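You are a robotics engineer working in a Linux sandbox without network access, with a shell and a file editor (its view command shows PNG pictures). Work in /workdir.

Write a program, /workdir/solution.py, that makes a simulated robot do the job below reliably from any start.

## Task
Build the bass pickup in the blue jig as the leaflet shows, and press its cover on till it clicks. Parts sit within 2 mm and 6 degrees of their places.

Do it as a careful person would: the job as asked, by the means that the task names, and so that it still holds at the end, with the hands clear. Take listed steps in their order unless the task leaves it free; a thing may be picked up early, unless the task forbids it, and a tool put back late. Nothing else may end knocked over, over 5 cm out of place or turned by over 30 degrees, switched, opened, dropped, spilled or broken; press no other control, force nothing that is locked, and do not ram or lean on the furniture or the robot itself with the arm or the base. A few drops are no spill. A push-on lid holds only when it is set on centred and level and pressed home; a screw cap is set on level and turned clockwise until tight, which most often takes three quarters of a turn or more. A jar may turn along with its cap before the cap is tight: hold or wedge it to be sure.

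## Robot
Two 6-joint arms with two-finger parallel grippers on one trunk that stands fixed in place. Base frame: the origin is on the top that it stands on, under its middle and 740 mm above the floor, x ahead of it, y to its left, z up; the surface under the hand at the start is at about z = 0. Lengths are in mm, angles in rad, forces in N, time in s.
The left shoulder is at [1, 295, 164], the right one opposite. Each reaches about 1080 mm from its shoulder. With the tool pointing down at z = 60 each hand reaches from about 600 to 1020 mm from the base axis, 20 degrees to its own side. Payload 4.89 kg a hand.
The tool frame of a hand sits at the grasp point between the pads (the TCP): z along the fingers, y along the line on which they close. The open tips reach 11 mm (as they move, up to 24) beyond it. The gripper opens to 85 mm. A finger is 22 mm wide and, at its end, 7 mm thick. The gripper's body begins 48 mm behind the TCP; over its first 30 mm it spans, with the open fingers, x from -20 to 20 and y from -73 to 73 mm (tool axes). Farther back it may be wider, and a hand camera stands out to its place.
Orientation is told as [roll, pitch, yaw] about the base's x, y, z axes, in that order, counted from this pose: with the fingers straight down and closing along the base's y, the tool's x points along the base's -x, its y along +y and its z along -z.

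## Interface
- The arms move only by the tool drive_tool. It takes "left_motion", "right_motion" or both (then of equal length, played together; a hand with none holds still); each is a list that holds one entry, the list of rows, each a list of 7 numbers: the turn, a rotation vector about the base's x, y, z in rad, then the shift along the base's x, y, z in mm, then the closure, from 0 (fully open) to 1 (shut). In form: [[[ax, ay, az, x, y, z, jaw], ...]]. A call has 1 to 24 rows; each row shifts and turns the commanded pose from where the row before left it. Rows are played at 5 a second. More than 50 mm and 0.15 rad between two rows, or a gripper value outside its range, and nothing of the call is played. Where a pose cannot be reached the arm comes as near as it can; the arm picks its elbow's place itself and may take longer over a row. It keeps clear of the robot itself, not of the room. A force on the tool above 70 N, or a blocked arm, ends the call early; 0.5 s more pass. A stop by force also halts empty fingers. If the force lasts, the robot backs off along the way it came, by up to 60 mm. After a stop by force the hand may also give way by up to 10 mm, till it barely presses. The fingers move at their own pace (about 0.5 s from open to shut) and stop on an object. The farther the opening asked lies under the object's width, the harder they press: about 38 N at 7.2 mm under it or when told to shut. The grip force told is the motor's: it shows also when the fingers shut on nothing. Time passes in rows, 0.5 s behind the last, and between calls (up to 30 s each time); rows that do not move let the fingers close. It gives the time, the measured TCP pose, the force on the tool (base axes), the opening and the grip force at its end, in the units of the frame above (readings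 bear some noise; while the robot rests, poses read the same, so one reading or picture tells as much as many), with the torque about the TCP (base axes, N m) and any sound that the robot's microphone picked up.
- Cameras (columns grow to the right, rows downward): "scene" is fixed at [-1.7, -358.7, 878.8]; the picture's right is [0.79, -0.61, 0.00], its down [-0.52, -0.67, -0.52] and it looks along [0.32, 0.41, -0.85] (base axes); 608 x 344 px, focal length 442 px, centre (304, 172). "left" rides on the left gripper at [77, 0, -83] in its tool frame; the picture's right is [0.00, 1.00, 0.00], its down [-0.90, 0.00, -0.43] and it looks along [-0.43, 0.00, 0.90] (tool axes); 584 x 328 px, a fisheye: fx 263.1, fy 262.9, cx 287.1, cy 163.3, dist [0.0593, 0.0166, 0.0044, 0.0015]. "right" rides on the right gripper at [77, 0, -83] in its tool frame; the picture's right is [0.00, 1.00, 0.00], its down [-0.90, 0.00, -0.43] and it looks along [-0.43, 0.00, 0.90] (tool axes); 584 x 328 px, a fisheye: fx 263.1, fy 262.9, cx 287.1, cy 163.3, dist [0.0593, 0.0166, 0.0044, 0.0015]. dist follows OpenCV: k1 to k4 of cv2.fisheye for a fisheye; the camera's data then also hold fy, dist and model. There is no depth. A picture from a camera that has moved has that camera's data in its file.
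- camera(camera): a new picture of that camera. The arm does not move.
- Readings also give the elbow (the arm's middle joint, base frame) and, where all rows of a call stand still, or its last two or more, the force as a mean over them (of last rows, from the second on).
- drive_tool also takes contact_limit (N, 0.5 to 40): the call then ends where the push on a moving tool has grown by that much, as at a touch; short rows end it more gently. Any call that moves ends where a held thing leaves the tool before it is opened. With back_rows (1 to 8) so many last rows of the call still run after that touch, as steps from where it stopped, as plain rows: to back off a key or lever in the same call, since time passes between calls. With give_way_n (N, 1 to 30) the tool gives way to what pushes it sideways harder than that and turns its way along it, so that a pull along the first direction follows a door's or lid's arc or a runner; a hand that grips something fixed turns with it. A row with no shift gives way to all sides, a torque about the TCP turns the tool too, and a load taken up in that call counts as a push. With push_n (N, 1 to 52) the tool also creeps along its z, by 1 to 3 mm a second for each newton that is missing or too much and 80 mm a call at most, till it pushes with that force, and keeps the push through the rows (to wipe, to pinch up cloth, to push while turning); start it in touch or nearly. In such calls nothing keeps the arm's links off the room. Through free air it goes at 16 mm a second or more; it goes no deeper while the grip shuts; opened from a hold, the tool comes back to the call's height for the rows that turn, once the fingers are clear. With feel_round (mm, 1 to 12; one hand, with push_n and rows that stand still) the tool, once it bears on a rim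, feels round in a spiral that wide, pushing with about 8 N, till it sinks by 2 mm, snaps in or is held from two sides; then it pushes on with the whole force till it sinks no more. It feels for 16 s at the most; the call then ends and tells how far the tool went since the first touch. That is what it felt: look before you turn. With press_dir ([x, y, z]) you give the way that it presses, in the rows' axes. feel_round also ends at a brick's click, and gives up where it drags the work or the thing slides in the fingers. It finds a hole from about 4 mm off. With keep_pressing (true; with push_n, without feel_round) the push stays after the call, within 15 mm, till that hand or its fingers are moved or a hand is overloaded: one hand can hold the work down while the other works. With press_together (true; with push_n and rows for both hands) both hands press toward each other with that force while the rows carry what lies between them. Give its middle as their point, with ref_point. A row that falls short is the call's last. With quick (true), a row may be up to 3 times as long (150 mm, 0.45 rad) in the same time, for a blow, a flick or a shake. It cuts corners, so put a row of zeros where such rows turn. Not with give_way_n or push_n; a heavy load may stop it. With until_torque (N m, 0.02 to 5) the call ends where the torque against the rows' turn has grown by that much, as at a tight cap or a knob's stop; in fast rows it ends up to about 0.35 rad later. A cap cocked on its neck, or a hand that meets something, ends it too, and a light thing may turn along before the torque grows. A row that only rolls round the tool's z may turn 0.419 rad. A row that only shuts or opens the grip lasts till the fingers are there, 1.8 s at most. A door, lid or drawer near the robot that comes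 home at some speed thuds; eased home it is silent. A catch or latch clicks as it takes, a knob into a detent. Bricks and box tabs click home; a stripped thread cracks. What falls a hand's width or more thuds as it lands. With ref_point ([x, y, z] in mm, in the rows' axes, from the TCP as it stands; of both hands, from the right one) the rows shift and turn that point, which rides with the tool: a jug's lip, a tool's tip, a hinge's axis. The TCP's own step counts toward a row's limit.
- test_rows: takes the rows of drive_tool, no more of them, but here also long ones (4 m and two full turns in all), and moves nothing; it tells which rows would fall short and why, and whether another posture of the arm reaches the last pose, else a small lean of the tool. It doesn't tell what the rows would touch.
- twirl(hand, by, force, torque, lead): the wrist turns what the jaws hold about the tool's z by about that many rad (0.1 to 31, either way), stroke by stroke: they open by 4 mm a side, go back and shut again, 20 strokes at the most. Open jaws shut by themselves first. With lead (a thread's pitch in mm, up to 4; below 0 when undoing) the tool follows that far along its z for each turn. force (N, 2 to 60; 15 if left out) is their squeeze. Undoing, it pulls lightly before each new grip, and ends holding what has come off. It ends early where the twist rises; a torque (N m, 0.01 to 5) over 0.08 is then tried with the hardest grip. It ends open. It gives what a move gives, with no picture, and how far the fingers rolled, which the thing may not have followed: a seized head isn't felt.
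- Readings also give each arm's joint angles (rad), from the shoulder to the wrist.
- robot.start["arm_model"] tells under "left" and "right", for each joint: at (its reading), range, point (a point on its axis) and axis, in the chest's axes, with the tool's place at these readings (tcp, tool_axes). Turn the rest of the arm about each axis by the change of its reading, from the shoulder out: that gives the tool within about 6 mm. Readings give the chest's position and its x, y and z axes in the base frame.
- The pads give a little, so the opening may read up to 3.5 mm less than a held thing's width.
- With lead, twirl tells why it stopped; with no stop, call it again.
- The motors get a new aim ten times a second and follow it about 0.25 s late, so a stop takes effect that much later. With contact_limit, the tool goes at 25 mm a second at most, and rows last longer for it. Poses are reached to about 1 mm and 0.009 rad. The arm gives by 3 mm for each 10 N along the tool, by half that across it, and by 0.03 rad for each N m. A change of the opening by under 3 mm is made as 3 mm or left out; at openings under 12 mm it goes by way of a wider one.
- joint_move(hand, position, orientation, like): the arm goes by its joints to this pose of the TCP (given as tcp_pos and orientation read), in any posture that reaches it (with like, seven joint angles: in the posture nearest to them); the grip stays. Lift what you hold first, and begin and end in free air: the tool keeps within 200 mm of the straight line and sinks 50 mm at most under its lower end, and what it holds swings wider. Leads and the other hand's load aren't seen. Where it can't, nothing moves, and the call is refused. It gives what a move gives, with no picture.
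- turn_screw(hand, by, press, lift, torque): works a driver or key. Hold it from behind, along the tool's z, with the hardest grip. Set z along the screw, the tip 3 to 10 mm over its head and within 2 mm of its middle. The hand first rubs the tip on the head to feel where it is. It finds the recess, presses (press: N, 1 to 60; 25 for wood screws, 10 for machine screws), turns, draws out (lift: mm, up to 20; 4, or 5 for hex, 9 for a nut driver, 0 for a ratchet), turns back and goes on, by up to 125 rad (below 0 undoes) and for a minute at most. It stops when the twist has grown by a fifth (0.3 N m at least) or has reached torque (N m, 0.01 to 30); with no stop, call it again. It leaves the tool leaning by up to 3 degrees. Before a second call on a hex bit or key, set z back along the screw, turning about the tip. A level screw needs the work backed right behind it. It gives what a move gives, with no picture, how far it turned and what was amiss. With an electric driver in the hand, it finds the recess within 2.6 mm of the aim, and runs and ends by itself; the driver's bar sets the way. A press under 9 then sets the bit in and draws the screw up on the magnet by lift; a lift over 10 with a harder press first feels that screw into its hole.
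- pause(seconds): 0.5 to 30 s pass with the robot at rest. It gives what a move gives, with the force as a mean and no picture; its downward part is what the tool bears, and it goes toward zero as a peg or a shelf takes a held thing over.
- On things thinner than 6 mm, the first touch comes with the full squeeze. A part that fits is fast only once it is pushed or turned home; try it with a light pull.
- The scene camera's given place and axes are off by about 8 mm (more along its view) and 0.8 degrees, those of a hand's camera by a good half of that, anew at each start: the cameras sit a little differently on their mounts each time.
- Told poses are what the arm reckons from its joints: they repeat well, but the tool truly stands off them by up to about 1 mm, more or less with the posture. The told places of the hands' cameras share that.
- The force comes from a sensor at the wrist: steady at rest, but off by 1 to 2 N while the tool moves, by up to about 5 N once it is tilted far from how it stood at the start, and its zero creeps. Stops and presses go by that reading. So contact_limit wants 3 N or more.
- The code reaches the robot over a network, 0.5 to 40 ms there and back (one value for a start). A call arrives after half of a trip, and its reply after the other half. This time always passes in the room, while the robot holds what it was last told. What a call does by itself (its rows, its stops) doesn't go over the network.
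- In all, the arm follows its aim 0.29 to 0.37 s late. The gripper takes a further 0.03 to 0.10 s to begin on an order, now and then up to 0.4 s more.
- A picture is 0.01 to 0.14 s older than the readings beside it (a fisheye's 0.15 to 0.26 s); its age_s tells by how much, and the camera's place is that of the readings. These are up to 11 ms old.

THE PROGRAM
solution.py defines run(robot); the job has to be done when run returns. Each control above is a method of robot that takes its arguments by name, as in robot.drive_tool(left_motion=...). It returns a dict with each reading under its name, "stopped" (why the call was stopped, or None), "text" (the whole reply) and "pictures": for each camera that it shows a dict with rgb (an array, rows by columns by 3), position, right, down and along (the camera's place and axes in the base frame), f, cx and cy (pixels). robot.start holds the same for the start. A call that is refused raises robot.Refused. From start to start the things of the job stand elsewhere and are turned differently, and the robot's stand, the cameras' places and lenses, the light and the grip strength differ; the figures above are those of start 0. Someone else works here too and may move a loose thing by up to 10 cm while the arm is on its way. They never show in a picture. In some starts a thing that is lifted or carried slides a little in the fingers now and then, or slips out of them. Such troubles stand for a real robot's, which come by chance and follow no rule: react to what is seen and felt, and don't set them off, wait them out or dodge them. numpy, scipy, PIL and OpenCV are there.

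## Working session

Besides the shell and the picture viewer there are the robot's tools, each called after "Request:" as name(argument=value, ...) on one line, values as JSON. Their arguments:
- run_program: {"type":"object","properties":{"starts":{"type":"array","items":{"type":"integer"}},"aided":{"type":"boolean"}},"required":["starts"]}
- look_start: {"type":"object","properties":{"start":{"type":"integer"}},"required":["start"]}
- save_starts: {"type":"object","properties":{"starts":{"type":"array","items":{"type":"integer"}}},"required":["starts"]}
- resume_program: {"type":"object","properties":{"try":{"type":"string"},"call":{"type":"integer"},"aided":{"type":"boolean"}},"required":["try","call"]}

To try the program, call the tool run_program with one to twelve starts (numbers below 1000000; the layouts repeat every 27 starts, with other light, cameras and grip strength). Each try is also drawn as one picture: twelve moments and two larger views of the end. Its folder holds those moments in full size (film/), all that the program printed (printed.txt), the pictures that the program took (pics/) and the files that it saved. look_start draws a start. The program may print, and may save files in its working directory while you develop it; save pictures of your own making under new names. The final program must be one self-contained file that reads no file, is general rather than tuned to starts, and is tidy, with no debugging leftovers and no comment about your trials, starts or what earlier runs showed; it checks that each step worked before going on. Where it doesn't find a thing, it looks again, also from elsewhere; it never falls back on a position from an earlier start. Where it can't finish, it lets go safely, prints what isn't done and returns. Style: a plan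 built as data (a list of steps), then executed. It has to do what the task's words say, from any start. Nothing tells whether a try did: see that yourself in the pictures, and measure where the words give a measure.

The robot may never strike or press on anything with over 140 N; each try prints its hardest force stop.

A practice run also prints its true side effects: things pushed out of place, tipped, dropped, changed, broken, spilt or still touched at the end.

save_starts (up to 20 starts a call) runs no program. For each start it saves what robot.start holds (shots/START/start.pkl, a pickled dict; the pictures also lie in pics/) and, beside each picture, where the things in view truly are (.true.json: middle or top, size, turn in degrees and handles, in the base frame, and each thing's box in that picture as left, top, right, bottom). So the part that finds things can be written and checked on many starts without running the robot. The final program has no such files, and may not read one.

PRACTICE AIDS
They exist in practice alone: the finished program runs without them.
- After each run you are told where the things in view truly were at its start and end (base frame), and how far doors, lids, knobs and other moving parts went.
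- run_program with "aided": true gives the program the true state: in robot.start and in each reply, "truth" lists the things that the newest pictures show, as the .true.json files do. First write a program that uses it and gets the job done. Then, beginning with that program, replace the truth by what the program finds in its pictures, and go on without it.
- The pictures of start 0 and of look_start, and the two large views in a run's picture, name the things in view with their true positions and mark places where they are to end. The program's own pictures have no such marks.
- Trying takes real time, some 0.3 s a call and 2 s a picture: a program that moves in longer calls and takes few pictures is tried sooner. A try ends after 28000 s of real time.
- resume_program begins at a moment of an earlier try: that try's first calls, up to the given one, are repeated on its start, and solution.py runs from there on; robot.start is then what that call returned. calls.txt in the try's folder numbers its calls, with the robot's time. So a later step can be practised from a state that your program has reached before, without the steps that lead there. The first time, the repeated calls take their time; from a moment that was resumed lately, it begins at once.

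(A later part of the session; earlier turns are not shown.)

```bash
cd /workdir && cat src/3_motion.py
```

```text
# ---------------------------------------------------------------- moving the arms

JAW_SPAN = 85.0
ELBOW_MOST = 2.70       # folded farther, an arm meets its own shoulder
WORK_HIGH = 215.0       # up to this height of the TCP, a wrist passes under the shelf
UNSEEN_TOP = 42.0       # loose parts that were not noticed stay below this


class Arm:
    """One arm: its joints, its camera, where it was last told to be and what it holds."""

    def __init__(self, name, start):
        self.name = name
        model = start["arm_model"][name]
        chest = frame(*start["chest position"])
        chest[:3, :3] = np.array(start["chest axes"]).T
        joints = [k for k, axis in enumerate(model["axis"]) if any(axis)]
        self.rest, self.range = np.array(model["at"])[joints], np.array(model["range"])[joints]
        self.range[2, 1] = min(self.range[2, 1], ELBOW_MOST + 0.05)
        self.points = apply(chest, np.array(model["point"])[joints])
        self.axes = unit(np.array(model["axis"])[joints]) @ chest[:3, :3].T
        self.rest_hand = frame(*model["tcp"])
        self.rest_hand[:3, :3] = Rotation.from_matrix(np.array(model["tool_axes"]).T * [-1, 1, -1]).as_matrix()
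        self.rest_hand = chest @ self.rest_hand
        self.aim = np.r_[start[name + "_tcp_pos"], start[name + "_orientation"]]
        self.opening = JAW_SPAN
        self.camera = inv(frame(*self.aim)) @ camera_frame(start["pictures"][name])
        self.mount, self.calibrated, self.parked = np.eye(4), False, False
        self.held, self.grip = None, np.eye(4)
        self.middle = 0.0       # where along the hand's y its camera sees the pads meet

    def forward(self, angles):
        """The joints' points and axes, and the hand's frame."""
        turns = Rotation.from_rotvec(self.axes * (angles - self.rest)[:, None]).as_matrix()
        turn, offset, points, axes = np.eye(3), np.zeros(3), [], []
        for point, axis, own in zip(self.points, self.axes, turns):
            points.append(turn @ point + offset)
            axes.append(turn @ axis)
            turn = turn @ own
            offset = points[-1] - turn @ point
        hand = np.eye(4)
        hand[:3, :3], hand[:3, 3] = turn, offset
        return np.array(points), np.array(axes), hand @ self.rest_hand

    def solve(self, pose):
        """The joint angles for a pose, with its yaw taken as it is wound; None if out of range."""
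        goal, angles = frame(*pose), self.rest.copy()
        wrist, rest_wrist = (spot(hand, (0, 0, 240)) - self.points[0] for hand in (goal, self.rest_hand))
        swing = wrap(np.arctan2(wrist[1], wrist[0]) - np.arctan2(rest_wrist[1], rest_wrist[0]))
        angles[0] += swing * self.axes[0, 2]
        angles[-1] += (pose[5] - yaw_of(self.rest_hand) - swing) * self.axes[-1, 2]
        for _ in range(25):
            points, axes, hand = self.forward(angles)
            turn = Rotation.from_matrix(goal[:3, :3] @ hand[:3, :3].T).as_rotvec()
            error = np.r_[goal[:3, 3] - hand[:3, 3], 200 * turn]
            if norm(error) < 1:
                return angles if self.leeway(angles) > 0.05 else None
            rows = np.hstack([np.cross(axes, hand[:3, 3] - points), 200 * axes]).T
            change = np.linalg.solve(rows.T @ rows + 100 * np.eye(6), rows.T @ error)
            angles = angles + change / max(1, abs(change).max() / 0.4)
        return None

    def leeway(self, angles):
        """How far the joints are from their ends, and the elbow and wrist from lying straight."""
        return min((angles - self.range[:, 0]).min(), (self.range[:, 1] - angles).min(),
                   angles[2] - 0.3, abs(np.sin(angles[4])) - 0.25)

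    def links(self, angles):
        """Points along the forearm and the wrist, which are some 60 mm thick round them."""
        points, axes, hand = self.forward(angles)
        elbow, first, second, third = points[2:]
        chain = [elbow, first, second, second + axes[4] * ((third - second) @ axes[4]), spot(hand, (0, 0, 190))]
        return np.vstack([np.linspace(a, b, 6) for a, b in zip(chain, chain[1:])])

    def skin(self, opening):
        """Points on the hand and on what it holds, in the hand's frame."""
        held = [apply(self.grip, skin(self.held.shape.boxes, 8))] if self.held else []
        return np.vstack([hand_skin(opening)] + held)


def between(first, second, step, turn):
    """Poses from the first (left out) to the second, no farther apart than a step and a turn."""
    change = second - first
    count = max(1, int(np.ceil(max(norm(change[:3]) / step, abs(change[3:]).sum() / turn))))
    return [first + change * k / count for k in range(1, count + 1)]


def rows_through(poses, opening):
    rows = []
    for first, second in zip(poses, poses[1:]):
        turn = Rotation.from_euler("xyz", second[3:]) * Rotation.from_euler("xyz", first[3:]).inv()
        turn = turn.as_rotvec() * (abs(second[3:] - first[3:]).max() > 1e-9)
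        rows.append([*map(float, turn), *map(float, second[:3] - first[:3]), 1 - float(opening) / JAW_SPAN])
    return rows


class Rig:
    """The robot, and the room as far as it is known: plans ways through it and drives them."""

    def __init__(self, robot):
        self.robot, self.reading = robot, robot.start
        self.arms = {name: Arm(name, robot.start) for name in ("right", "left")}
        self.bench = self.leaflet = None
        self.body = [Thing(TRUNK, np.eye(4))] + [Thing(ARM_FOOT, frame(*arm.points[0, :2])) for arm in self.arms.values()]
        self.room = []
        self.loose = []
        self.sounds = []

    def set_bench(self, place):
        self.bench, self.leaflet = Thing(TRAYS, place), Thing(LEAFLET, place @ LEAFLET_FRAME)
        self.room = [self.bench, self.leaflet, Thing(FURNITURE, place), Thing(BENCH_TOP, place)]

    def obstacles(self, *but):
        held = [arm.held for arm in self.arms.values()]
        return [thing for thing in self.room + self.body + self.loose if thing not in but and thing not in held]

    def pose(self, arm):
        told = frame(*self.reading[arm.name + "_tcp_pos"], *self.reading[arm.name + "_orientation"])
        return pose_of(told, arm.aim[5])

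    def force(self, arm):
        return np.array(self.reading[arm.name + "_contact_force"])

    def width(self, arm):
        return self.reading[arm.name + "_width"]

    def drive(self, arm, *goals, step=45.0, turn=0.14, opening=None, settle=0, **options):
        """Go straight from goal to goal. Tells whether the way was gone to its end."""
        arm.opening = arm.opening if opening is None else float(np.clip(opening, 0, JAW_SPAN))
        arm.parked = False
        poses = [arm.aim]
        for goal in goals:
            poses += between(poses[-1], np.array(goal, float), step, turn)
        poses += [poses[-1]] * settle
        while len(poses) > 1:
            part, poses = poses[:25], poses[24:]
            self.reading = self.robot.drive_tool(**{arm.name + "_motion": [rows_through(part, arm.opening)]},
                                                 **options)
            self.sounds += [text for text in self.reading["text"].splitlines() if text.startswith("heard")]
            reached, stopped = self.pose(arm), self.reading["stopped"] or ""
            if arm.held:
                arm.held.frame = frame(*reached) @ arm.grip
                if "left the tool" in stopped or self.width(arm) < width_of(arm.held.shape) - 4.5:
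                    arm.aim, name, arm.held = reached, arm.held.shape.name, None
                    raise Trouble(f"the {name} slipped out of the fingers")
            if "row's line" in stopped:
                dense = np.vstack([np.linspace(a, b, 200) for a, b in zip(part, part[1:])])
                arm.aim = dense[norm((dense - reached) * [1, 1, 1, 50, 50, 50], axis=1).argmin()]
                return False
            if stopped or "out of reach" in self.reading["text"]:
                arm.aim = reached
                return False
            arm.aim = part[-1].copy()
            if norm(self.force(arm)) < 2:
                arm.aim += 0.3 * (reached - part[-1])
        return True

    def creep(self, arm, *goals, force=4.0, step=1.5):
        """Go slowly from goal to goal. Tells whether the hand met no such force."""
        return self.drive(arm, *goals, step=step, contact_limit=force, settle=1)

    def set_opening(self, arm, opening):
        self.drive(arm, arm.aim, opening=opening)

    def look(self, arm):
        picture = self.robot.camera(camera=arm.name)["pictures"][arm.name]
        return View(picture, arm, self.width(arm))

    def clearance(self, points, poses, things):
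        return gaps(np.vstack([apply(frame(*pose), points) for pose in poses]), things).min()

    def reaches(self, arm, pose):
        """Whether the joints allow a pose with the forearm and wrist clear of the room."""
        angles = arm.solve(pose)
        return angles is not None and gaps(arm.links(angles), self.room, 80.0).min() > 68

    def allowed(self, arm, poses):
        """Whether the robot itself finds every pose of a way in reach."""
        rows = rows_through([arm.aim] + list(poses), arm.opening)
        try:
            return "short" not in self.robot.test_rows(**{arm.name + "_motion": [rows]})["text"]
        except self.robot.Refused:
            return False

    def route(self, arm, goal, opening, then=()):
        """A free way to a goal: up, across (if need be by the middle of the bench) and down."""
        if not all(self.reaches(arm, pose) for pose in (goal, *then)):
            return None
        points, things = arm.skin(max(opening, self.width(arm))), self.obstacles()
        middle = (arm.aim + goal) / 2
        hub = np.r_[self.bench.position[0] + 10, middle[1], 0, 0, 0, middle[5]]
        for height, vias in itertools.product((0, 95, 130, 170, WORK_HIGH), ([], [hub])):
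            ends = [np.r_[pose[:2], max(pose[2], height), pose[3:]] for pose in (arm.aim, goal)]
            level = ends[:1] + [raised(via, (ends[0][2] + ends[1][2]) / 2) for via in vias] + ends[1:]
            across = [pose for a, b in zip(level, level[1:]) for pose in between(a, b, 25, 0.2)]
            lowest = min(apply(frame(*pose), points)[:, 2].min() for pose in ends + across)
            if lowest < UNSEEN_TOP or self.clearance(points, across, things) < 10:
                continue
            if not all(self.reaches(arm, pose) for pose in across[::2]):
                continue
            way = [pose for pose, before in zip(level + [goal], [arm.aim] + level) if norm(pose - before) > 1e-6]
            poses = [arm.aim] + way + list(then)
            if self.allowed(arm, [pose for a, b in zip(poses, poses[1:]) for pose in between(a, b, 200, 0.7)] or [goal]):
                return way or [goal]
        return None

    def travel(self, arm, goal, opening=None, then=()):
        """Go to a goal by a free way, if there is one that also allows the poses after it."""
        opening = arm.opening if opening is None else opening
        self.park(next(other for other in self.arms.values() if other is not arm))
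        if arm.aim[2] > WORK_HIGH + 80:
            self.drive(arm, np.r_[arm.aim[:2], WORK_HIGH, arm.aim[3:]])
        way = self.route(arm, goal, self.width(arm) if arm.held else opening, then)
        if way is None:
            return False
        if not self.drive(arm, *way, opening=opening, step=35 if arm.held else 48, settle=2):
            raise Trouble(f"the {arm.name} arm was stopped on its way")
        return True

    def park(self, arm):
        """Lift an arm high up before its own shoulder, where the other one can pass under it."""
        if arm.parked:
            return
        base = arm.points[0]
        goal = np.array([base[0] + 255, base[1] - 135 * np.sign(base[1]), 500, 0, 0, 0])
        here = arm.aim
        low = np.r_[here[:2], max(here[2], WORK_HIGH), here[3:]]
        near = np.r_[goal[:2], low[2], goal[3:]]
        if not self.drive(arm, low, near, goal):
            raise Trouble(f"the {arm.name} arm could not be parked")
        arm.parked = True

    def windings(self, arm, place):
        """The poses of a hand's frame, one for each way to wind the wrist to it."""
        pose = pose_of(place)
        return [pose + [0, 0, 0, 0, 0, turns * 2 * np.pi] for turns in (-1, 0, 1)
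                if abs(pose[5] + turns * 2 * np.pi) < 4.7]

    def face(self, arm, point, distance, yaw, pitch):
        """Bring a point into the free part of the camera's picture, as nearly in the way asked as
        the room allows. Tells whether it allows any way."""
        choices = sorted(itertools.product(np.arange(-4, 5) * np.pi / 4, (0, -0.25, 0.3, -0.55, 0.6), (1, 1.25, 1.6)),
                         key=lambda c: 0.5 * abs(c[0]) + 2 * abs(c[1]) + 2.5 * (c[2] - 1))
        opening = arm.opening if arm.held else JAW_SPAN
        points = arm.skin(opening)
        for turn, lean, farther in choices:
            place = frame(*point, pitch=pitch + lean, yaw=yaw + turn)
            place = place @ frame(*(-arm.camera[:3, 3] - distance * farther * np.array([0.247, 0, -0.969])))
            for pose in sorted(self.windings(arm, place), key=lambda p: abs(p[5] - arm.aim[5])):
                if self.clearance(points, [pose], self.obstacles()) > 12 and self.travel(arm, pose, opening):
                    return True
        return False
```

```bash
cd /workdir && cat src/4_finding.py src/5_grips.py
```

```text
# ---------------------------------------------------------------- finding things in pictures

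# How far a thing may be from a guess, along and about its own axes.
LYING_LEVEL = (2.5, 2.5, 0.3, 0.003, 0.003, 0.04)
LYING_ASKEW = (3, 3, 3, 0.12, 0.08, 0.05)


def views_of(thing, views, others=(), most=4):
    """The pictures that show a thing best."""
    def worth(view):
        return len(visible_edges(thing, view, others)[0]) / norm(view.eye - thing.position) ** 2
    ranked = sorted(((worth(view), k) for k, view in enumerate(views)), reverse=True)
    return [views[k] for value, k in ranked[:most] if value > 0.15 * ranked[0][0]]


def colour_of(thing, view, others):
    points = apply(thing.frame, thing.shape.face)
    points = points[view.shows(points, [other for other in others if other is not thing])]
    return np.median(view.sample(view.project(points)[None])[0], 0) if len(points) > 3 else None


def has_its_colour(thing, views, others=()):
    """Whether a thing's top has the right colour in any picture; glare may spoil it in some."""
    for colour in (colour_of(thing, view, others) for view in views):
        if colour is not None:
            red, green, blue = np.log(colour + 10)
            grey = abs(red - blue) < 0.3
            if {JIG: blue - red > 0.25, PLATE: green - blue > 0.62 and red - green < 0.5 * (green - blue),
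                    SPACER: grey and colour[1] > 120, COVER: colour[1] < 100}.get(thing.shape, grey):
                return True
    return False


def is_there(thing, views, others=()):
    return agreement([thing], views, others) > 0.6 and has_its_colour(thing, views, others)


def pin_down(thing, views, others):
    """Fit a thing to pictures as lying level, or askew where they clearly show it so."""
    home_in(thing, views, LYING_LEVEL, others, tries=250)
    fit([thing], views, LYING_LEVEL, others)
    level = agreement([thing], views, others)
    if level < 0.85 and thing.shape is not JIG:
        askew = Thing(thing.shape, thing.frame)
        home_in(askew, views, LYING_ASKEW, others, rounds=5)
        fit([askew], views, LYING_ASKEW, others)
        if agreement([askew], views, others) > level + 0.12:
            thing.frame = askew.frame


def find_parts(shape, views, others, count):
    """Up to so many more things of a shape that lie more or less level in the pictures."""
    feet = {JIG: [0.0], COIL: [TRAY_TOP, 0.0], COVER: [TRAY_TOP, 0.0]}.get(shape, [BLOCK_TOP, TRAY_TOP, 0.0])
    guesses = [(merit, Thing(shape, place), view) for view in views
               for merit, place in match_outline(shape, view, Chart(view.middle()[:2], (190, 190), 1.5), feet[0])]
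    found, tried = [], []
    for _, thing, view in sorted(guesses, key=lambda guess: -guess[0]):
        known = [*others, *found]
        if len(found) == count or len(tried) > count + 8:
            break
        if any(norm(thing.position[:2] - place[:2]) < 8 for place in tried + [other.position for other in known]):
            continue
        if not has_its_colour(thing, [view], known):
            continue
        tried.append(thing.position)
        near = views_of(thing, views, known)
        way = (view.eye - thing.position) / (view.eye[2] - thing.position[2] - shape.face[0, 2])
        frames = np.array([frame(*way * (foot - feet[0])) @ thing.frame for foot in feet])
        thing.frame = frames[support(thing, frames, near, known, 2.0).argmax()]
        pin_down(thing, near, known)
        if tilt_of(thing.frame) < 0.35 and is_there(thing, near, known):
            found.append(thing)
    return found


def in_rack_hole(trays, points, radius):
    return (norm(apply(inv(trays.frame), points)[:, None, :2] - RACK_HOLES, axis=2) < radius).any(1)


def ground(trays, points):
    """The height of what lies under points: the bench, a tray, or the rack but for its holes."""
    local = apply(inv(trays.frame), points)[:, None, :2]
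    over = ((local > TRAYS.boxes[:, 0, :2]) & (local < TRAYS.boxes[:, 1, :2])).all(2)
    return np.where(in_rack_hole(trays, points, POLE_RADIUS + 1), TRAY_TOP, (over * TRAYS.boxes[:, 1, 2]).max(1))


def resting(trays, things, places, attitudes):
    """The frames of pole pieces at level places and in attitudes (tilt and its bearing), let down
    to the ground. Those that would stick in something or topple over are left out."""
    turns = Rotation.from_euler("yz", attitudes).as_matrix()
    frames = np.tile(np.eye(4), (len(places), len(turns), 1, 1))
    frames[..., :3, :3], frames[..., :2, 3] = turns, places[:, None]
    frames = frames.reshape(-1, 4, 4)
    half, radius = POLE_LONG / 2, POLE_RADIUS
    upright, flat = frames[:, 2, 2] > 0.9999, frames[:, 2, 2] < 0.01
    foot = np.c_[radius * ~upright, np.zeros(len(frames)), -half * ~flat]
    foot = frames[:, :3, 3] + np.einsum("nij,nj->ni", frames[:, :3, :3], foot)
    frames[:, 2, 3] = ground(trays, foot) - foot[:, 2]
    outline = np.vstack([ring(0, 0, z, radius, 6, (-0.52, 5.76))[:, :3] for z in (-half, 0, half)]
                        + [[(radius, 0, z) for z in np.linspace(-half, half, 9)], [(0, 0, -half)]])
    points = apply(frames, outline)
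    gap = gaps(points.reshape(-1, 3), [trays, *things], 3.0).reshape(points.shape[:2])
    gap = np.minimum(gap, points[..., 2])
    across = ((points - frames[:, None, :3, 3])[..., :2] * (foot - frames[:, :3, 3])[:, None, :2]).sum(2) <= 0
    propped = upright | flat | ((gap < 1) & across & (points[..., 2] > points[..., 2].min(1)[:, None] + 3)).any(1)
    racked = in_rack_hole(trays, apply(frames, [(0, 0, -half)])[:, 0], 2.5) & (frames[:, 2, 2] > 0.9)
    return frames[((gap.min(1) > -1) & propped) | racked]


def pole_merit(frames, views, things, blur):
    """How well pole pieces at many frames would lie on the pictures' edges, from -1 to 1. A pole
    mirrors the room: upright, little but its top shows; lying, mostly streaks along it."""
    half = POLE_LONG / 2
    streaks = [line((x, y, -half), (x, y, half), 6, 3) for x, y, *_ in ring(0, 0, 0, POLE_RADIUS, 8, (-1.2, 1.2))]
    edges = np.vstack([POLE.edges] + streaks)
    kinds = np.array([(edges[:, 5] == 0) & (edges[:, 2] > 0), (edges[:, 5] == 0) & (edges[:, 2] < 0), edges[:, 5] != 0])
    upright, lying = ([share] @ (kinds / kinds.sum(1, keepdims=True)) for share in ((0.75, 0.05, 0.2), (0.3, 0.25, 0.45)))
    shares = lying + (upright - lying) * frames[:, 2, 2:3] ** 2
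    total, weights = np.zeros(len(frames)), np.zeros(len(frames))
    for view in views:
        away = norm(frames[:, :3, 3] - view.eye, axis=1)
        weight = (150 / away) ** 2 * (away < 340) * view.shows(frames[:, :3, 3], things)
        for batch in np.array_split(np.flatnonzero(weight), np.count_nonzero(weight) // 20000 + 1):
            if len(batch):
                _, pixels, normals = trace(view, facing(POLE, frames[batch], view.eye), edges)
                total[batch] += weight[batch] * (edge_support(view, pixels, normals, blur) * shares[batch]).sum(1)
        weights += weight
    return total / (weights + 0.25)


def busy_places(views, things, chart):
    """For each place of a chart, how much the pictures show edges that run more than one way."""
    points = chart.points(11)
    total, weights = 0, 0.15
    for view in views:
        edges = view.edge_map(0)
        busy = cv2.GaussianBlur(norm(edges, axis=2), (0, 0), 5) - norm(view.edge_map(5), axis=2)
        away = norm(points - view.eye, axis=2)
        weight = (150 / away) ** 2 * (away < 340) * view.shows(points.reshape(-1, 3), things).reshape(away.shape)
        total, weights = total + weight * np.sqrt(view.sample(view.project(points), busy).clip(0)), weights + weight
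    return total / weights


def attitude_of(place):
    return tilt_of(place), np.arctan2(place[1, 2], place[0, 2])


def pin_down_pole(place, views, trays, things):
    """The best frame for a pole piece near a guess, and its merit."""
    for size in (1, 0.35):
        tilt, bearing = attitude_of(place)
        steps = size * np.linspace(-1, 1, 5)
        tilts = [tilt] if tilt < 0.05 or tilt > 1.55 else np.clip(tilt + 0.16 * steps, 0.2, 1.35)
        attitudes = list(itertools.product(tilts, [0] if tilt < 0.05 else bearing + 0.2 * steps))
        places = Chart(place[:2, 3], (1.5 * size, 1.5 * size), 0.5 * size).points(0)[..., :2].reshape(-1, 2)
        frames = np.vstack([[place], resting(trays, things, places, attitudes)])
        merits = pole_merit(frames, views, things, 0.8)
        place = frames[merits.argmax()]
    return merits.max(), place


def find_poles(views, trays, things, chart, count):
    """Up to so many pole pieces within a chart, however they stand, lean or lie, with their merits."""
    views = [view.without(trays, things) for view in views]
    busy = ndimage.grey_closing(busy_places(views, things, chart), 7)
    places = chart.points(0)[busy >= max(0.42, np.sort(busy.ravel())[-min(1500, busy.size)])][:, :2]
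    attitudes = [(tilt, turn * np.pi * k / number) for k in range(18) for tilt, turn, number in (
        (0, 0, 1), (0.33, 2, 8), (0.6, 2, 12), (0.87, 2, 16), (1.14, 2, 16), (np.pi / 2, 1, 12)) if k < number]
    frames = resting(trays, things, places, attitudes)
    merits = pole_merit(frames, views, things, 1.2)
    found = []
    while len(frames) and merits.max() > 0.13 and len(found) < count + 6:
        near = norm(frames[:, :3, 3] - frames[merits.argmax(), :3, 3], axis=1) < 9.5
        kinds = np.digitize(frames[:, 2, 2], [0.01, 0.9999])
        fits = [pin_down_pole(frames[np.where(near & (kinds == kind), merits, -1).argmax()], views, trays, things)
                for kind in set(kinds[near])]
        merit, place = max(fits, key=lambda item: item[0] - 0.04 * (0.01 < item[1][2, 2] < 0.9999))
        found.append((merit, Thing(POLE, place)))
        rest = ~near & (norm(frames[:, :3, 3] - place[:3, 3], axis=1) > 9.5)
        frames, merits = frames[rest], merits[rest]
    return sorted(found, key=lambda item: -item[0])


def find_cloth(views, bench):
    """The room that the red cloth may take, as far as no picture shows it empty."""
    cell = 12.0
    chart, heights = Chart(bench.position[:2], (360, 660), cell), np.arange(cell / 2, 175, cell)
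    points = np.stack([chart.points(z) for z in heights], 2)
    red, clear = np.zeros(points.shape[:3]), np.zeros(points.shape[:3], bool)
    for view in views:
        mask = ndimage.binary_opening(view.redness(), np.ones((5, 5)))
        mask = ndimage.binary_fill_holes(ndimage.binary_closing(np.pad(mask, 20, "edge"), iterations=8))[20:-20, 20:-20]
        seen = view.shows(points.reshape(-1, 3)).reshape(red.shape)
        pixels = view.project(points).reshape(len(chart.xs), -1, 2)
        hit = view.sample(pixels, mask.astype(np.float32)).reshape(red.shape) > 0.5
        red, clear = red + (seen & hit), clear | (seen & ~hit)
    labels, count = ndimage.label(np.logical_and.accumulate((red >= 2) & ~clear, 2))
    if not count:
        return []
    body = labels == np.bincount(labels.ravel())[1:].argmax() + 1
    boxes = [box(chart.xs[i] + np.array([-cell, cell]) / 2, chart.ys[np.flatnonzero(body[i, :, k])[[0, -1]]],
                 (0, heights[k] + cell))
             for i in range(len(chart.xs)) for k in range(0, len(heights), 2) if body[i, :, k].any()]
    return [Thing(Shape("cloth", boxes), np.eye(4))] if boxes else []


def lettering(jig, side, views, others):
    """How much white lettering one long side of the jig shows; None if no picture shows that side."""
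    points = apply(jig.frame, skin([box(50, (50.3 * side,) * 2, (6, 14))], 0.7))
    def frontal(view):
        toward = view.eye - points.mean(0)
        return side * toward @ jig.frame[:3, 1] / norm(toward) ** 2 * view.shows(points[::9], others).mean() ** 3
    view = max(views, key=frontal)
    if frontal(view) < 1 / 900:
        return None
    red = view.sample(view.project(points[view.shows(points, others)])[None])[0, :, 0]
    return np.log((np.percentile(red, 90) + 10) / (np.percentile(red, 20) + 10))
# ---------------------------------------------------------------- choosing grips

Grasp = namedtuple("Grasp", "cost hand opening feel")
HOVER = 45.0            # how far short of a thing the hand stops to look at it
GRIP_DEPTHS = {PLATE: (4.0, 2.8, PLATE_THICK), SPACER: (4.5,), MAGNET: (3.0,), COIL: (5.0,), COVER: (11.0, 7.0)}
HALF_TURNS = (np.eye(4), frame(yaw=np.pi))


def flat_grasps(thing):
    """Ways to take a flat part across its width. It is held near its top, so that the fingers
    leave room for its neighbours in the jig."""
    shape, width = thing.shape, width_of(thing.shape)
    for (rank, depth), aside, play, turn in itertools.product(
            enumerate(GRIP_DEPTHS[shape]), (0, -6, 6, -12, 12, -20, 20), (12, 6.5), HALF_TURNS):
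        hand = thing.frame @ frame(x=aside, z=shape.face[0, 2] - depth + tip_reach(width)) @ turn
        yield Grasp(2 * rank + abs(aside) / 5 + (play < 8), hand, width + play, feel=depth < 2)


def pole_grasps(pole):
    """Ways to take a pole piece by its upper end, the hand leaning along it as need be."""
    tilt, bearing = attitude_of(pole.frame)
    yaws = np.arange(16) * np.pi / 8 if tilt < 0.05 else (bearing, bearing + np.pi)
    reach = tip_reach(2 * POLE_RADIUS)
    for yaw, end in itertools.product(yaws, (1, -1) if tilt > 1.5 else (1,)):
        axis = end * pole.frame[:3, 2]
        lean = np.arctan2(axis[:2] @ [np.cos(yaw), np.sin(yaw)], axis[2])
        for off, aside, play in itertools.product((0, -0.2, 0.2, -0.45, 0.45, -0.7, 0.7), (0, -3, 3, -6, 6), (11, 6.5)):
            if abs(lean + off) < 1.0 and (11 - aside * np.sign(off)) > 4 * abs(np.sin(off)) and aside * off <= 0:
                tip = pole.position + axis * (POLE_LONG / 2 - 5 - abs(off))
                hand = frame(*tip, pitch=lean + off, yaw=yaw) @ frame(x=aside, z=reach)
                cost = 6 * abs(off) + 6 * (abs(off) > 0.25) + abs(aside) / 3 + (play < 8) + 2 * (end < 0)
                yield Grasp(cost, hand, 2 * POLE_RADIUS + play, feel=False)
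    if tilt > 0.7:
        for yaw, aside, play in itertools.product(yaws, (0, -5, 5, -10, 10), (11, 6.5)):
            hand = frame(*pole.position, yaw=yaw) @ frame(x=aside, z=reach - 3.5)
            yield Grasp(25 + abs(aside) / 3 + (play < 8), hand, 2 * POLE_RADIUS + play, feel=False)


def backed(pose, by):
    """A hand's pose drawn back along its fingers."""
    return np.r_[spot(frame(*pose), (0, 0, by)), pose[3:]]


def roomy_grasps(thing, others):
    """The ways to take a thing for which the hand has room, the best first."""
    skins, found = {}, []
    near = [other for other in others if gaps(thing.position[None], [other], 330.0)[0] < 330]
    for grasp in pole_grasps(thing) if thing.shape is POLE else flat_grasps(thing):
        if grasp.opening not in skins:
            shut = skin(finger_boxes(width_of(thing.shape))[:2], 4)
            points = hand_skin(grasp.opening)
            skins[grasp.opening] = np.vstack([shut, points, points[points[:, 2] > 20] + [0, 0, HOVER / 2]])
        room = gaps(apply(grasp.hand, skins[grasp.opening]), near, 8.0).min()
        if room > (-1.0 if grasp.feel else 0.4):
            found.append(grasp._replace(cost=grasp.cost + 6 / (1 + max(room, 0))))
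    return sorted(found, key=lambda grasp: grasp.cost)
```

```bash
cd /workdir && cat src/6_scout.py
```

```text
# ---------------------------------------------------------------- looking round

# Where to look, in the bench's frame: x, y, the camera's distance, the hand's yaw and pitch.
TOUR = [(-70, 205, 200, 0, 0.25), (60, 215, 230, 0, 0), (40, 220, 230, -1.57, 0.1),
        (40, -120, 210, -1.57, 0.25), (-110, -130, 200, -1.57, 0.25), (-150, -190, 200, 0, 0.25),
        (-210, -320, 220, 0, 0.5), (-130, -310, 200, 0, 0.25), (-120, -270, 210, 1.57, 0.25),
        (40, -250, 230, 1.57, 0.25), (10, -280, 230, 0, 0.1), (70, -190, 220, 0, 0)]
ROUND_THE_JIG = [(190, 0, 0), (190, -0.9, 0.5), (170, -1.9, 0.1), (190, -2.6, 0.4), (190, 0.9, 0.5), (170, 1.9, 0.1)]
STOCK = {COVER: 1, PLATE: 1, SPACER: 2, COIL: 2, MAGNET: 2, POLE: 10}

# How far a thing may be from where it was, along and about its own axes.
ON_THE_BENCH = (2.0, 2.0, 0.5, 0.002, 0.002, 0.02)
IN_ITS_PLAY = np.array([0.6, 0.6, 1e-4, 1e-6, 1e-6, 0.007])


class Scout:
    """Takes the pictures and keeps track of where the jig and the parts are."""

    def __init__(self, robot):
        self.rig = Rig(robot)
        self.arm = self.rig.arms["right"]
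        self.built = {}
        self.views = []

    def look(self):
        self.views = self.views[-45:] + [self.rig.look(self.arm)]
        return self.views[-1]

    def look_at(self, point, distance, yaw=None, pitch=0.25):
        """A list of one picture of a point, or of none if the hand cannot get there."""
        yaw = self.arm.aim[5] if yaw is None else yaw
        return [self.look()] if self.rig.face(self.arm, point, distance, yaw, pitch) else []

    def screens(self, *but):
        """What may hide something from a camera."""
        things = self.rig.loose + self.rig.body + [self.rig.leaflet]
        return [thing for thing in things if thing not in but and thing.shape.name != "cloth"]

    def stock(self, shape):
        """The things of a shape that are known to lie about."""
        return [thing for thing in self.rig.loose if thing.shape is shape and thing not in self.built.values()]

    def missing(self, shape):
        return STOCK[shape] - sum(thing.shape is shape for thing in self.rig.loose)

    def find_bench(self):
        rig, pictures = self.rig, self.rig.robot.start["pictures"]
        views = [View(pictures["scene"])] + [View(pictures[name], arm) for name, arm in rig.arms.items()]
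        for name in ("left", "right"):
            rig.park(rig.arms[name])
        place = find_trays(views)
        if place is None:
            views = [View(rig.robot.camera(camera="scene")["pictures"]["scene"])]
            place = find_trays(views + [rig.look(arm) for arm in rig.arms.values()])
        if place is None:
            raise Trouble("the trays are nowhere to be seen")
        rig.set_bench(place)

    def find_jig(self):
        """The jig's frame, give or take half a turn."""
        for x, y, distance in ((0, 0, 300), (-50, 0, 250), (50, 0, 250), (0, 120, 280), (0, -120, 280)):
            views = self.look_at(spot(self.rig.bench.frame, (x, y, 0)), distance, 0.0)
            for jig in find_parts(JIG, views, [self.arm.held] if self.arm.held else [], 1):
                return levelled(jig.frame)
        raise Trouble("the jig is nowhere to be seen")

    def use(self, arm):
        """Go on with an arm, after calibrating its camera on the jig if that is not done yet."""
        self.arm, jig = arm, self.built["jig"]
        if arm.calibrated:
            return
        views = [view for distance, yaw, pitch in ROUND_THE_JIG
                 for view in self.look_at(spot(jig.frame, (0, 0, 25)), distance, yaw, pitch)]
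        target, others = Thing(JIG, levelled(jig.frame)), self.screens(jig)
        calibrate(arm, views, [target], others, (16, 12, 10, 8, 6, 5, 4, 3, 2.5, 2, 1.5, 1.25))
        if agreement([target], views, others) < 0.7:
            raise Trouble(f"the {arm.name} camera could not be calibrated")
        shift(list(self.built.values()), target.frame)
        arm.calibrated = True

    def tour(self):
        return [view for x, y, distance, yaw, pitch in TOUR
                for view in self.look_at(spot(self.rig.bench.frame, (x, y, TRAY_TOP)), distance, yaw, pitch)]

    def inspect(self, pole):
        """Take a close look at a pole piece from two sides. Tells whether it is one."""
        others = self.screens(pole)
        views = views_of(pole, self.views, others, 2)
        views += [view for yaw in (0, 1.57) for view in self.look_at(pole.position, 150, yaw_of(self.rig.bench.frame) + yaw, 0.0)]
        found = find_poles(views, self.rig.bench, others, Chart(pole.position[:2], (10, 10), 1.5), 1)
        if not found or found[0][0] < 0.17:
            return False
        pole.frame = found[0][1].frame
        return True

    def take_stock(self, shape, views, chart):
        """Add the things of a shape that the pictures show and that are not known yet."""
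        if shape is not POLE:
            self.rig.loose += find_parts(shape, views, self.screens(), self.missing(shape))
            return
        for merit, pole in find_poles(views, self.rig.bench, self.screens(), chart, self.missing(POLE)):
            if self.missing(POLE) > 0 and (merit > 0.3 and tilt_of(pole.frame) < 0.05 or self.inspect(pole)):
                self.rig.loose.append(pole)

    def face_the_label(self):
        """Turn the jig's frame so that its lettered side is toward -y, as in the leaflet."""
        jig = self.built["jig"]
        for side in (None, *SIDES):
            if side:
                self.look_at(spot(jig.frame, (0, 50 * side, 10)), 180, yaw_of(jig.frame) - side * np.pi / 2, -0.3)
            front, back = (lettering(jig, side, self.views, self.screens(jig)) for side in SIDES)
            if front is not None or back is not None:
                if (0.22 if front is None else front) < (0.22 if back is None else back):
                    jig.frame = jig.frame @ HALF_TURNS[1]
                return

    def survey(self):
        """Find the bench and the jig, calibrate the camera on them, and find the parts."""
        rig = self.rig
        self.find_bench()
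        jig = self.built["jig"] = Thing(JIG, self.find_jig())
        rig.loose.append(jig)
        self.use(self.arm)
        views = self.tour()
        place = find_trays(self.views)
        trays = Thing(TRAYS, rig.bench.frame if place is None else place)
        home_in(trays, views, (4, 4, 0, 0, 0, 0.015), [jig], tries=300)
        calibrate(self.arm, self.views, [jig, trays], [], (3, 2.5, 2, 1.5, 1.25))
        rig.set_bench(trays.frame)
        rig.loose += find_cloth(views, trays)
        self.face_the_label()
        for shape in STOCK:
            self.take_stock(shape, views, Chart(spot(trays.frame, (-50, -220, 0))[:2], (240, 190), 2))

    def search(self, shape, point):
        """Look for the missing things of a shape at a point, round it, and at last all over the bench."""
        views = []
        for reach, stops in ((45, [(0, 0, 0), (0, 0, 1.57)]),
                             (150, [(80, 0, 0), (0, -80, -1.57), (-80, 0, 0), (0, 80, 1.57)])):
            views += [view for x, y, yaw in stops
                      for view in self.look_at([point[0] + x, point[1] + y, TRAY_TOP], 190, yaw)]
            self.take_stock(shape, views, Chart(point[:2], (reach, reach), 2))
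            if not self.missing(shape):
                return
        self.take_stock(shape, views + self.tour(), Chart(self.rig.bench.position[:2], (290, 420), 2))

    def confirm(self, thing):
        """Whether a thing still lies where it did; its frame is fitted to a new picture."""
        others, before = self.screens(thing), thing.frame
        earlier, view = views_of(thing, self.views, others, 3), self.look()
        if thing.shape is POLE:
            blind = [each.without(self.rig.bench, others) for each in [view] + earlier]
            if pin_down_pole(before, blind[:1], self.rig.bench, others)[0] < 0.12:
                return False
            thing.frame = pin_down_pole(before, blind, self.rig.bench, others)[1]
            return True
        home_in(thing, [view], (1.2, 1.2, 0.2, 0, 0, 0.02), others, tries=200)
        fit([thing], [view], (2, 2, 0.3, 0.004, 0.004, 0.03), others, expected=before)
        return is_there(thing, [view], others)

    def refit(self, view, play):
        """Fit the jig and what is built in it to a picture: all as one, then the parts within a
        share of their play. Tells whether the jig still stands there."""
        jig, *parts = self.built.values()
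        others, before = self.screens(), jig.frame
        fit([jig, *parts], [view], ON_THE_BENCH, others, expected=levelled(before))
        if agreement([jig, *parts], [view], others) < 0.4:
            shift([jig, *parts], before)
            return False
        if parts:
            fit(parts, [view], play * IN_ITS_PLAY, others)
        return True

    def follow_jig(self):
        """Find the jig again after it has been moved."""
        before, place = self.built["jig"].frame, self.find_jig()
        turn = HALF_TURNS[int(place[:3, 0] @ before[:3, 0] < 0)]
        shift(list(self.built.values()), place @ turn)
```

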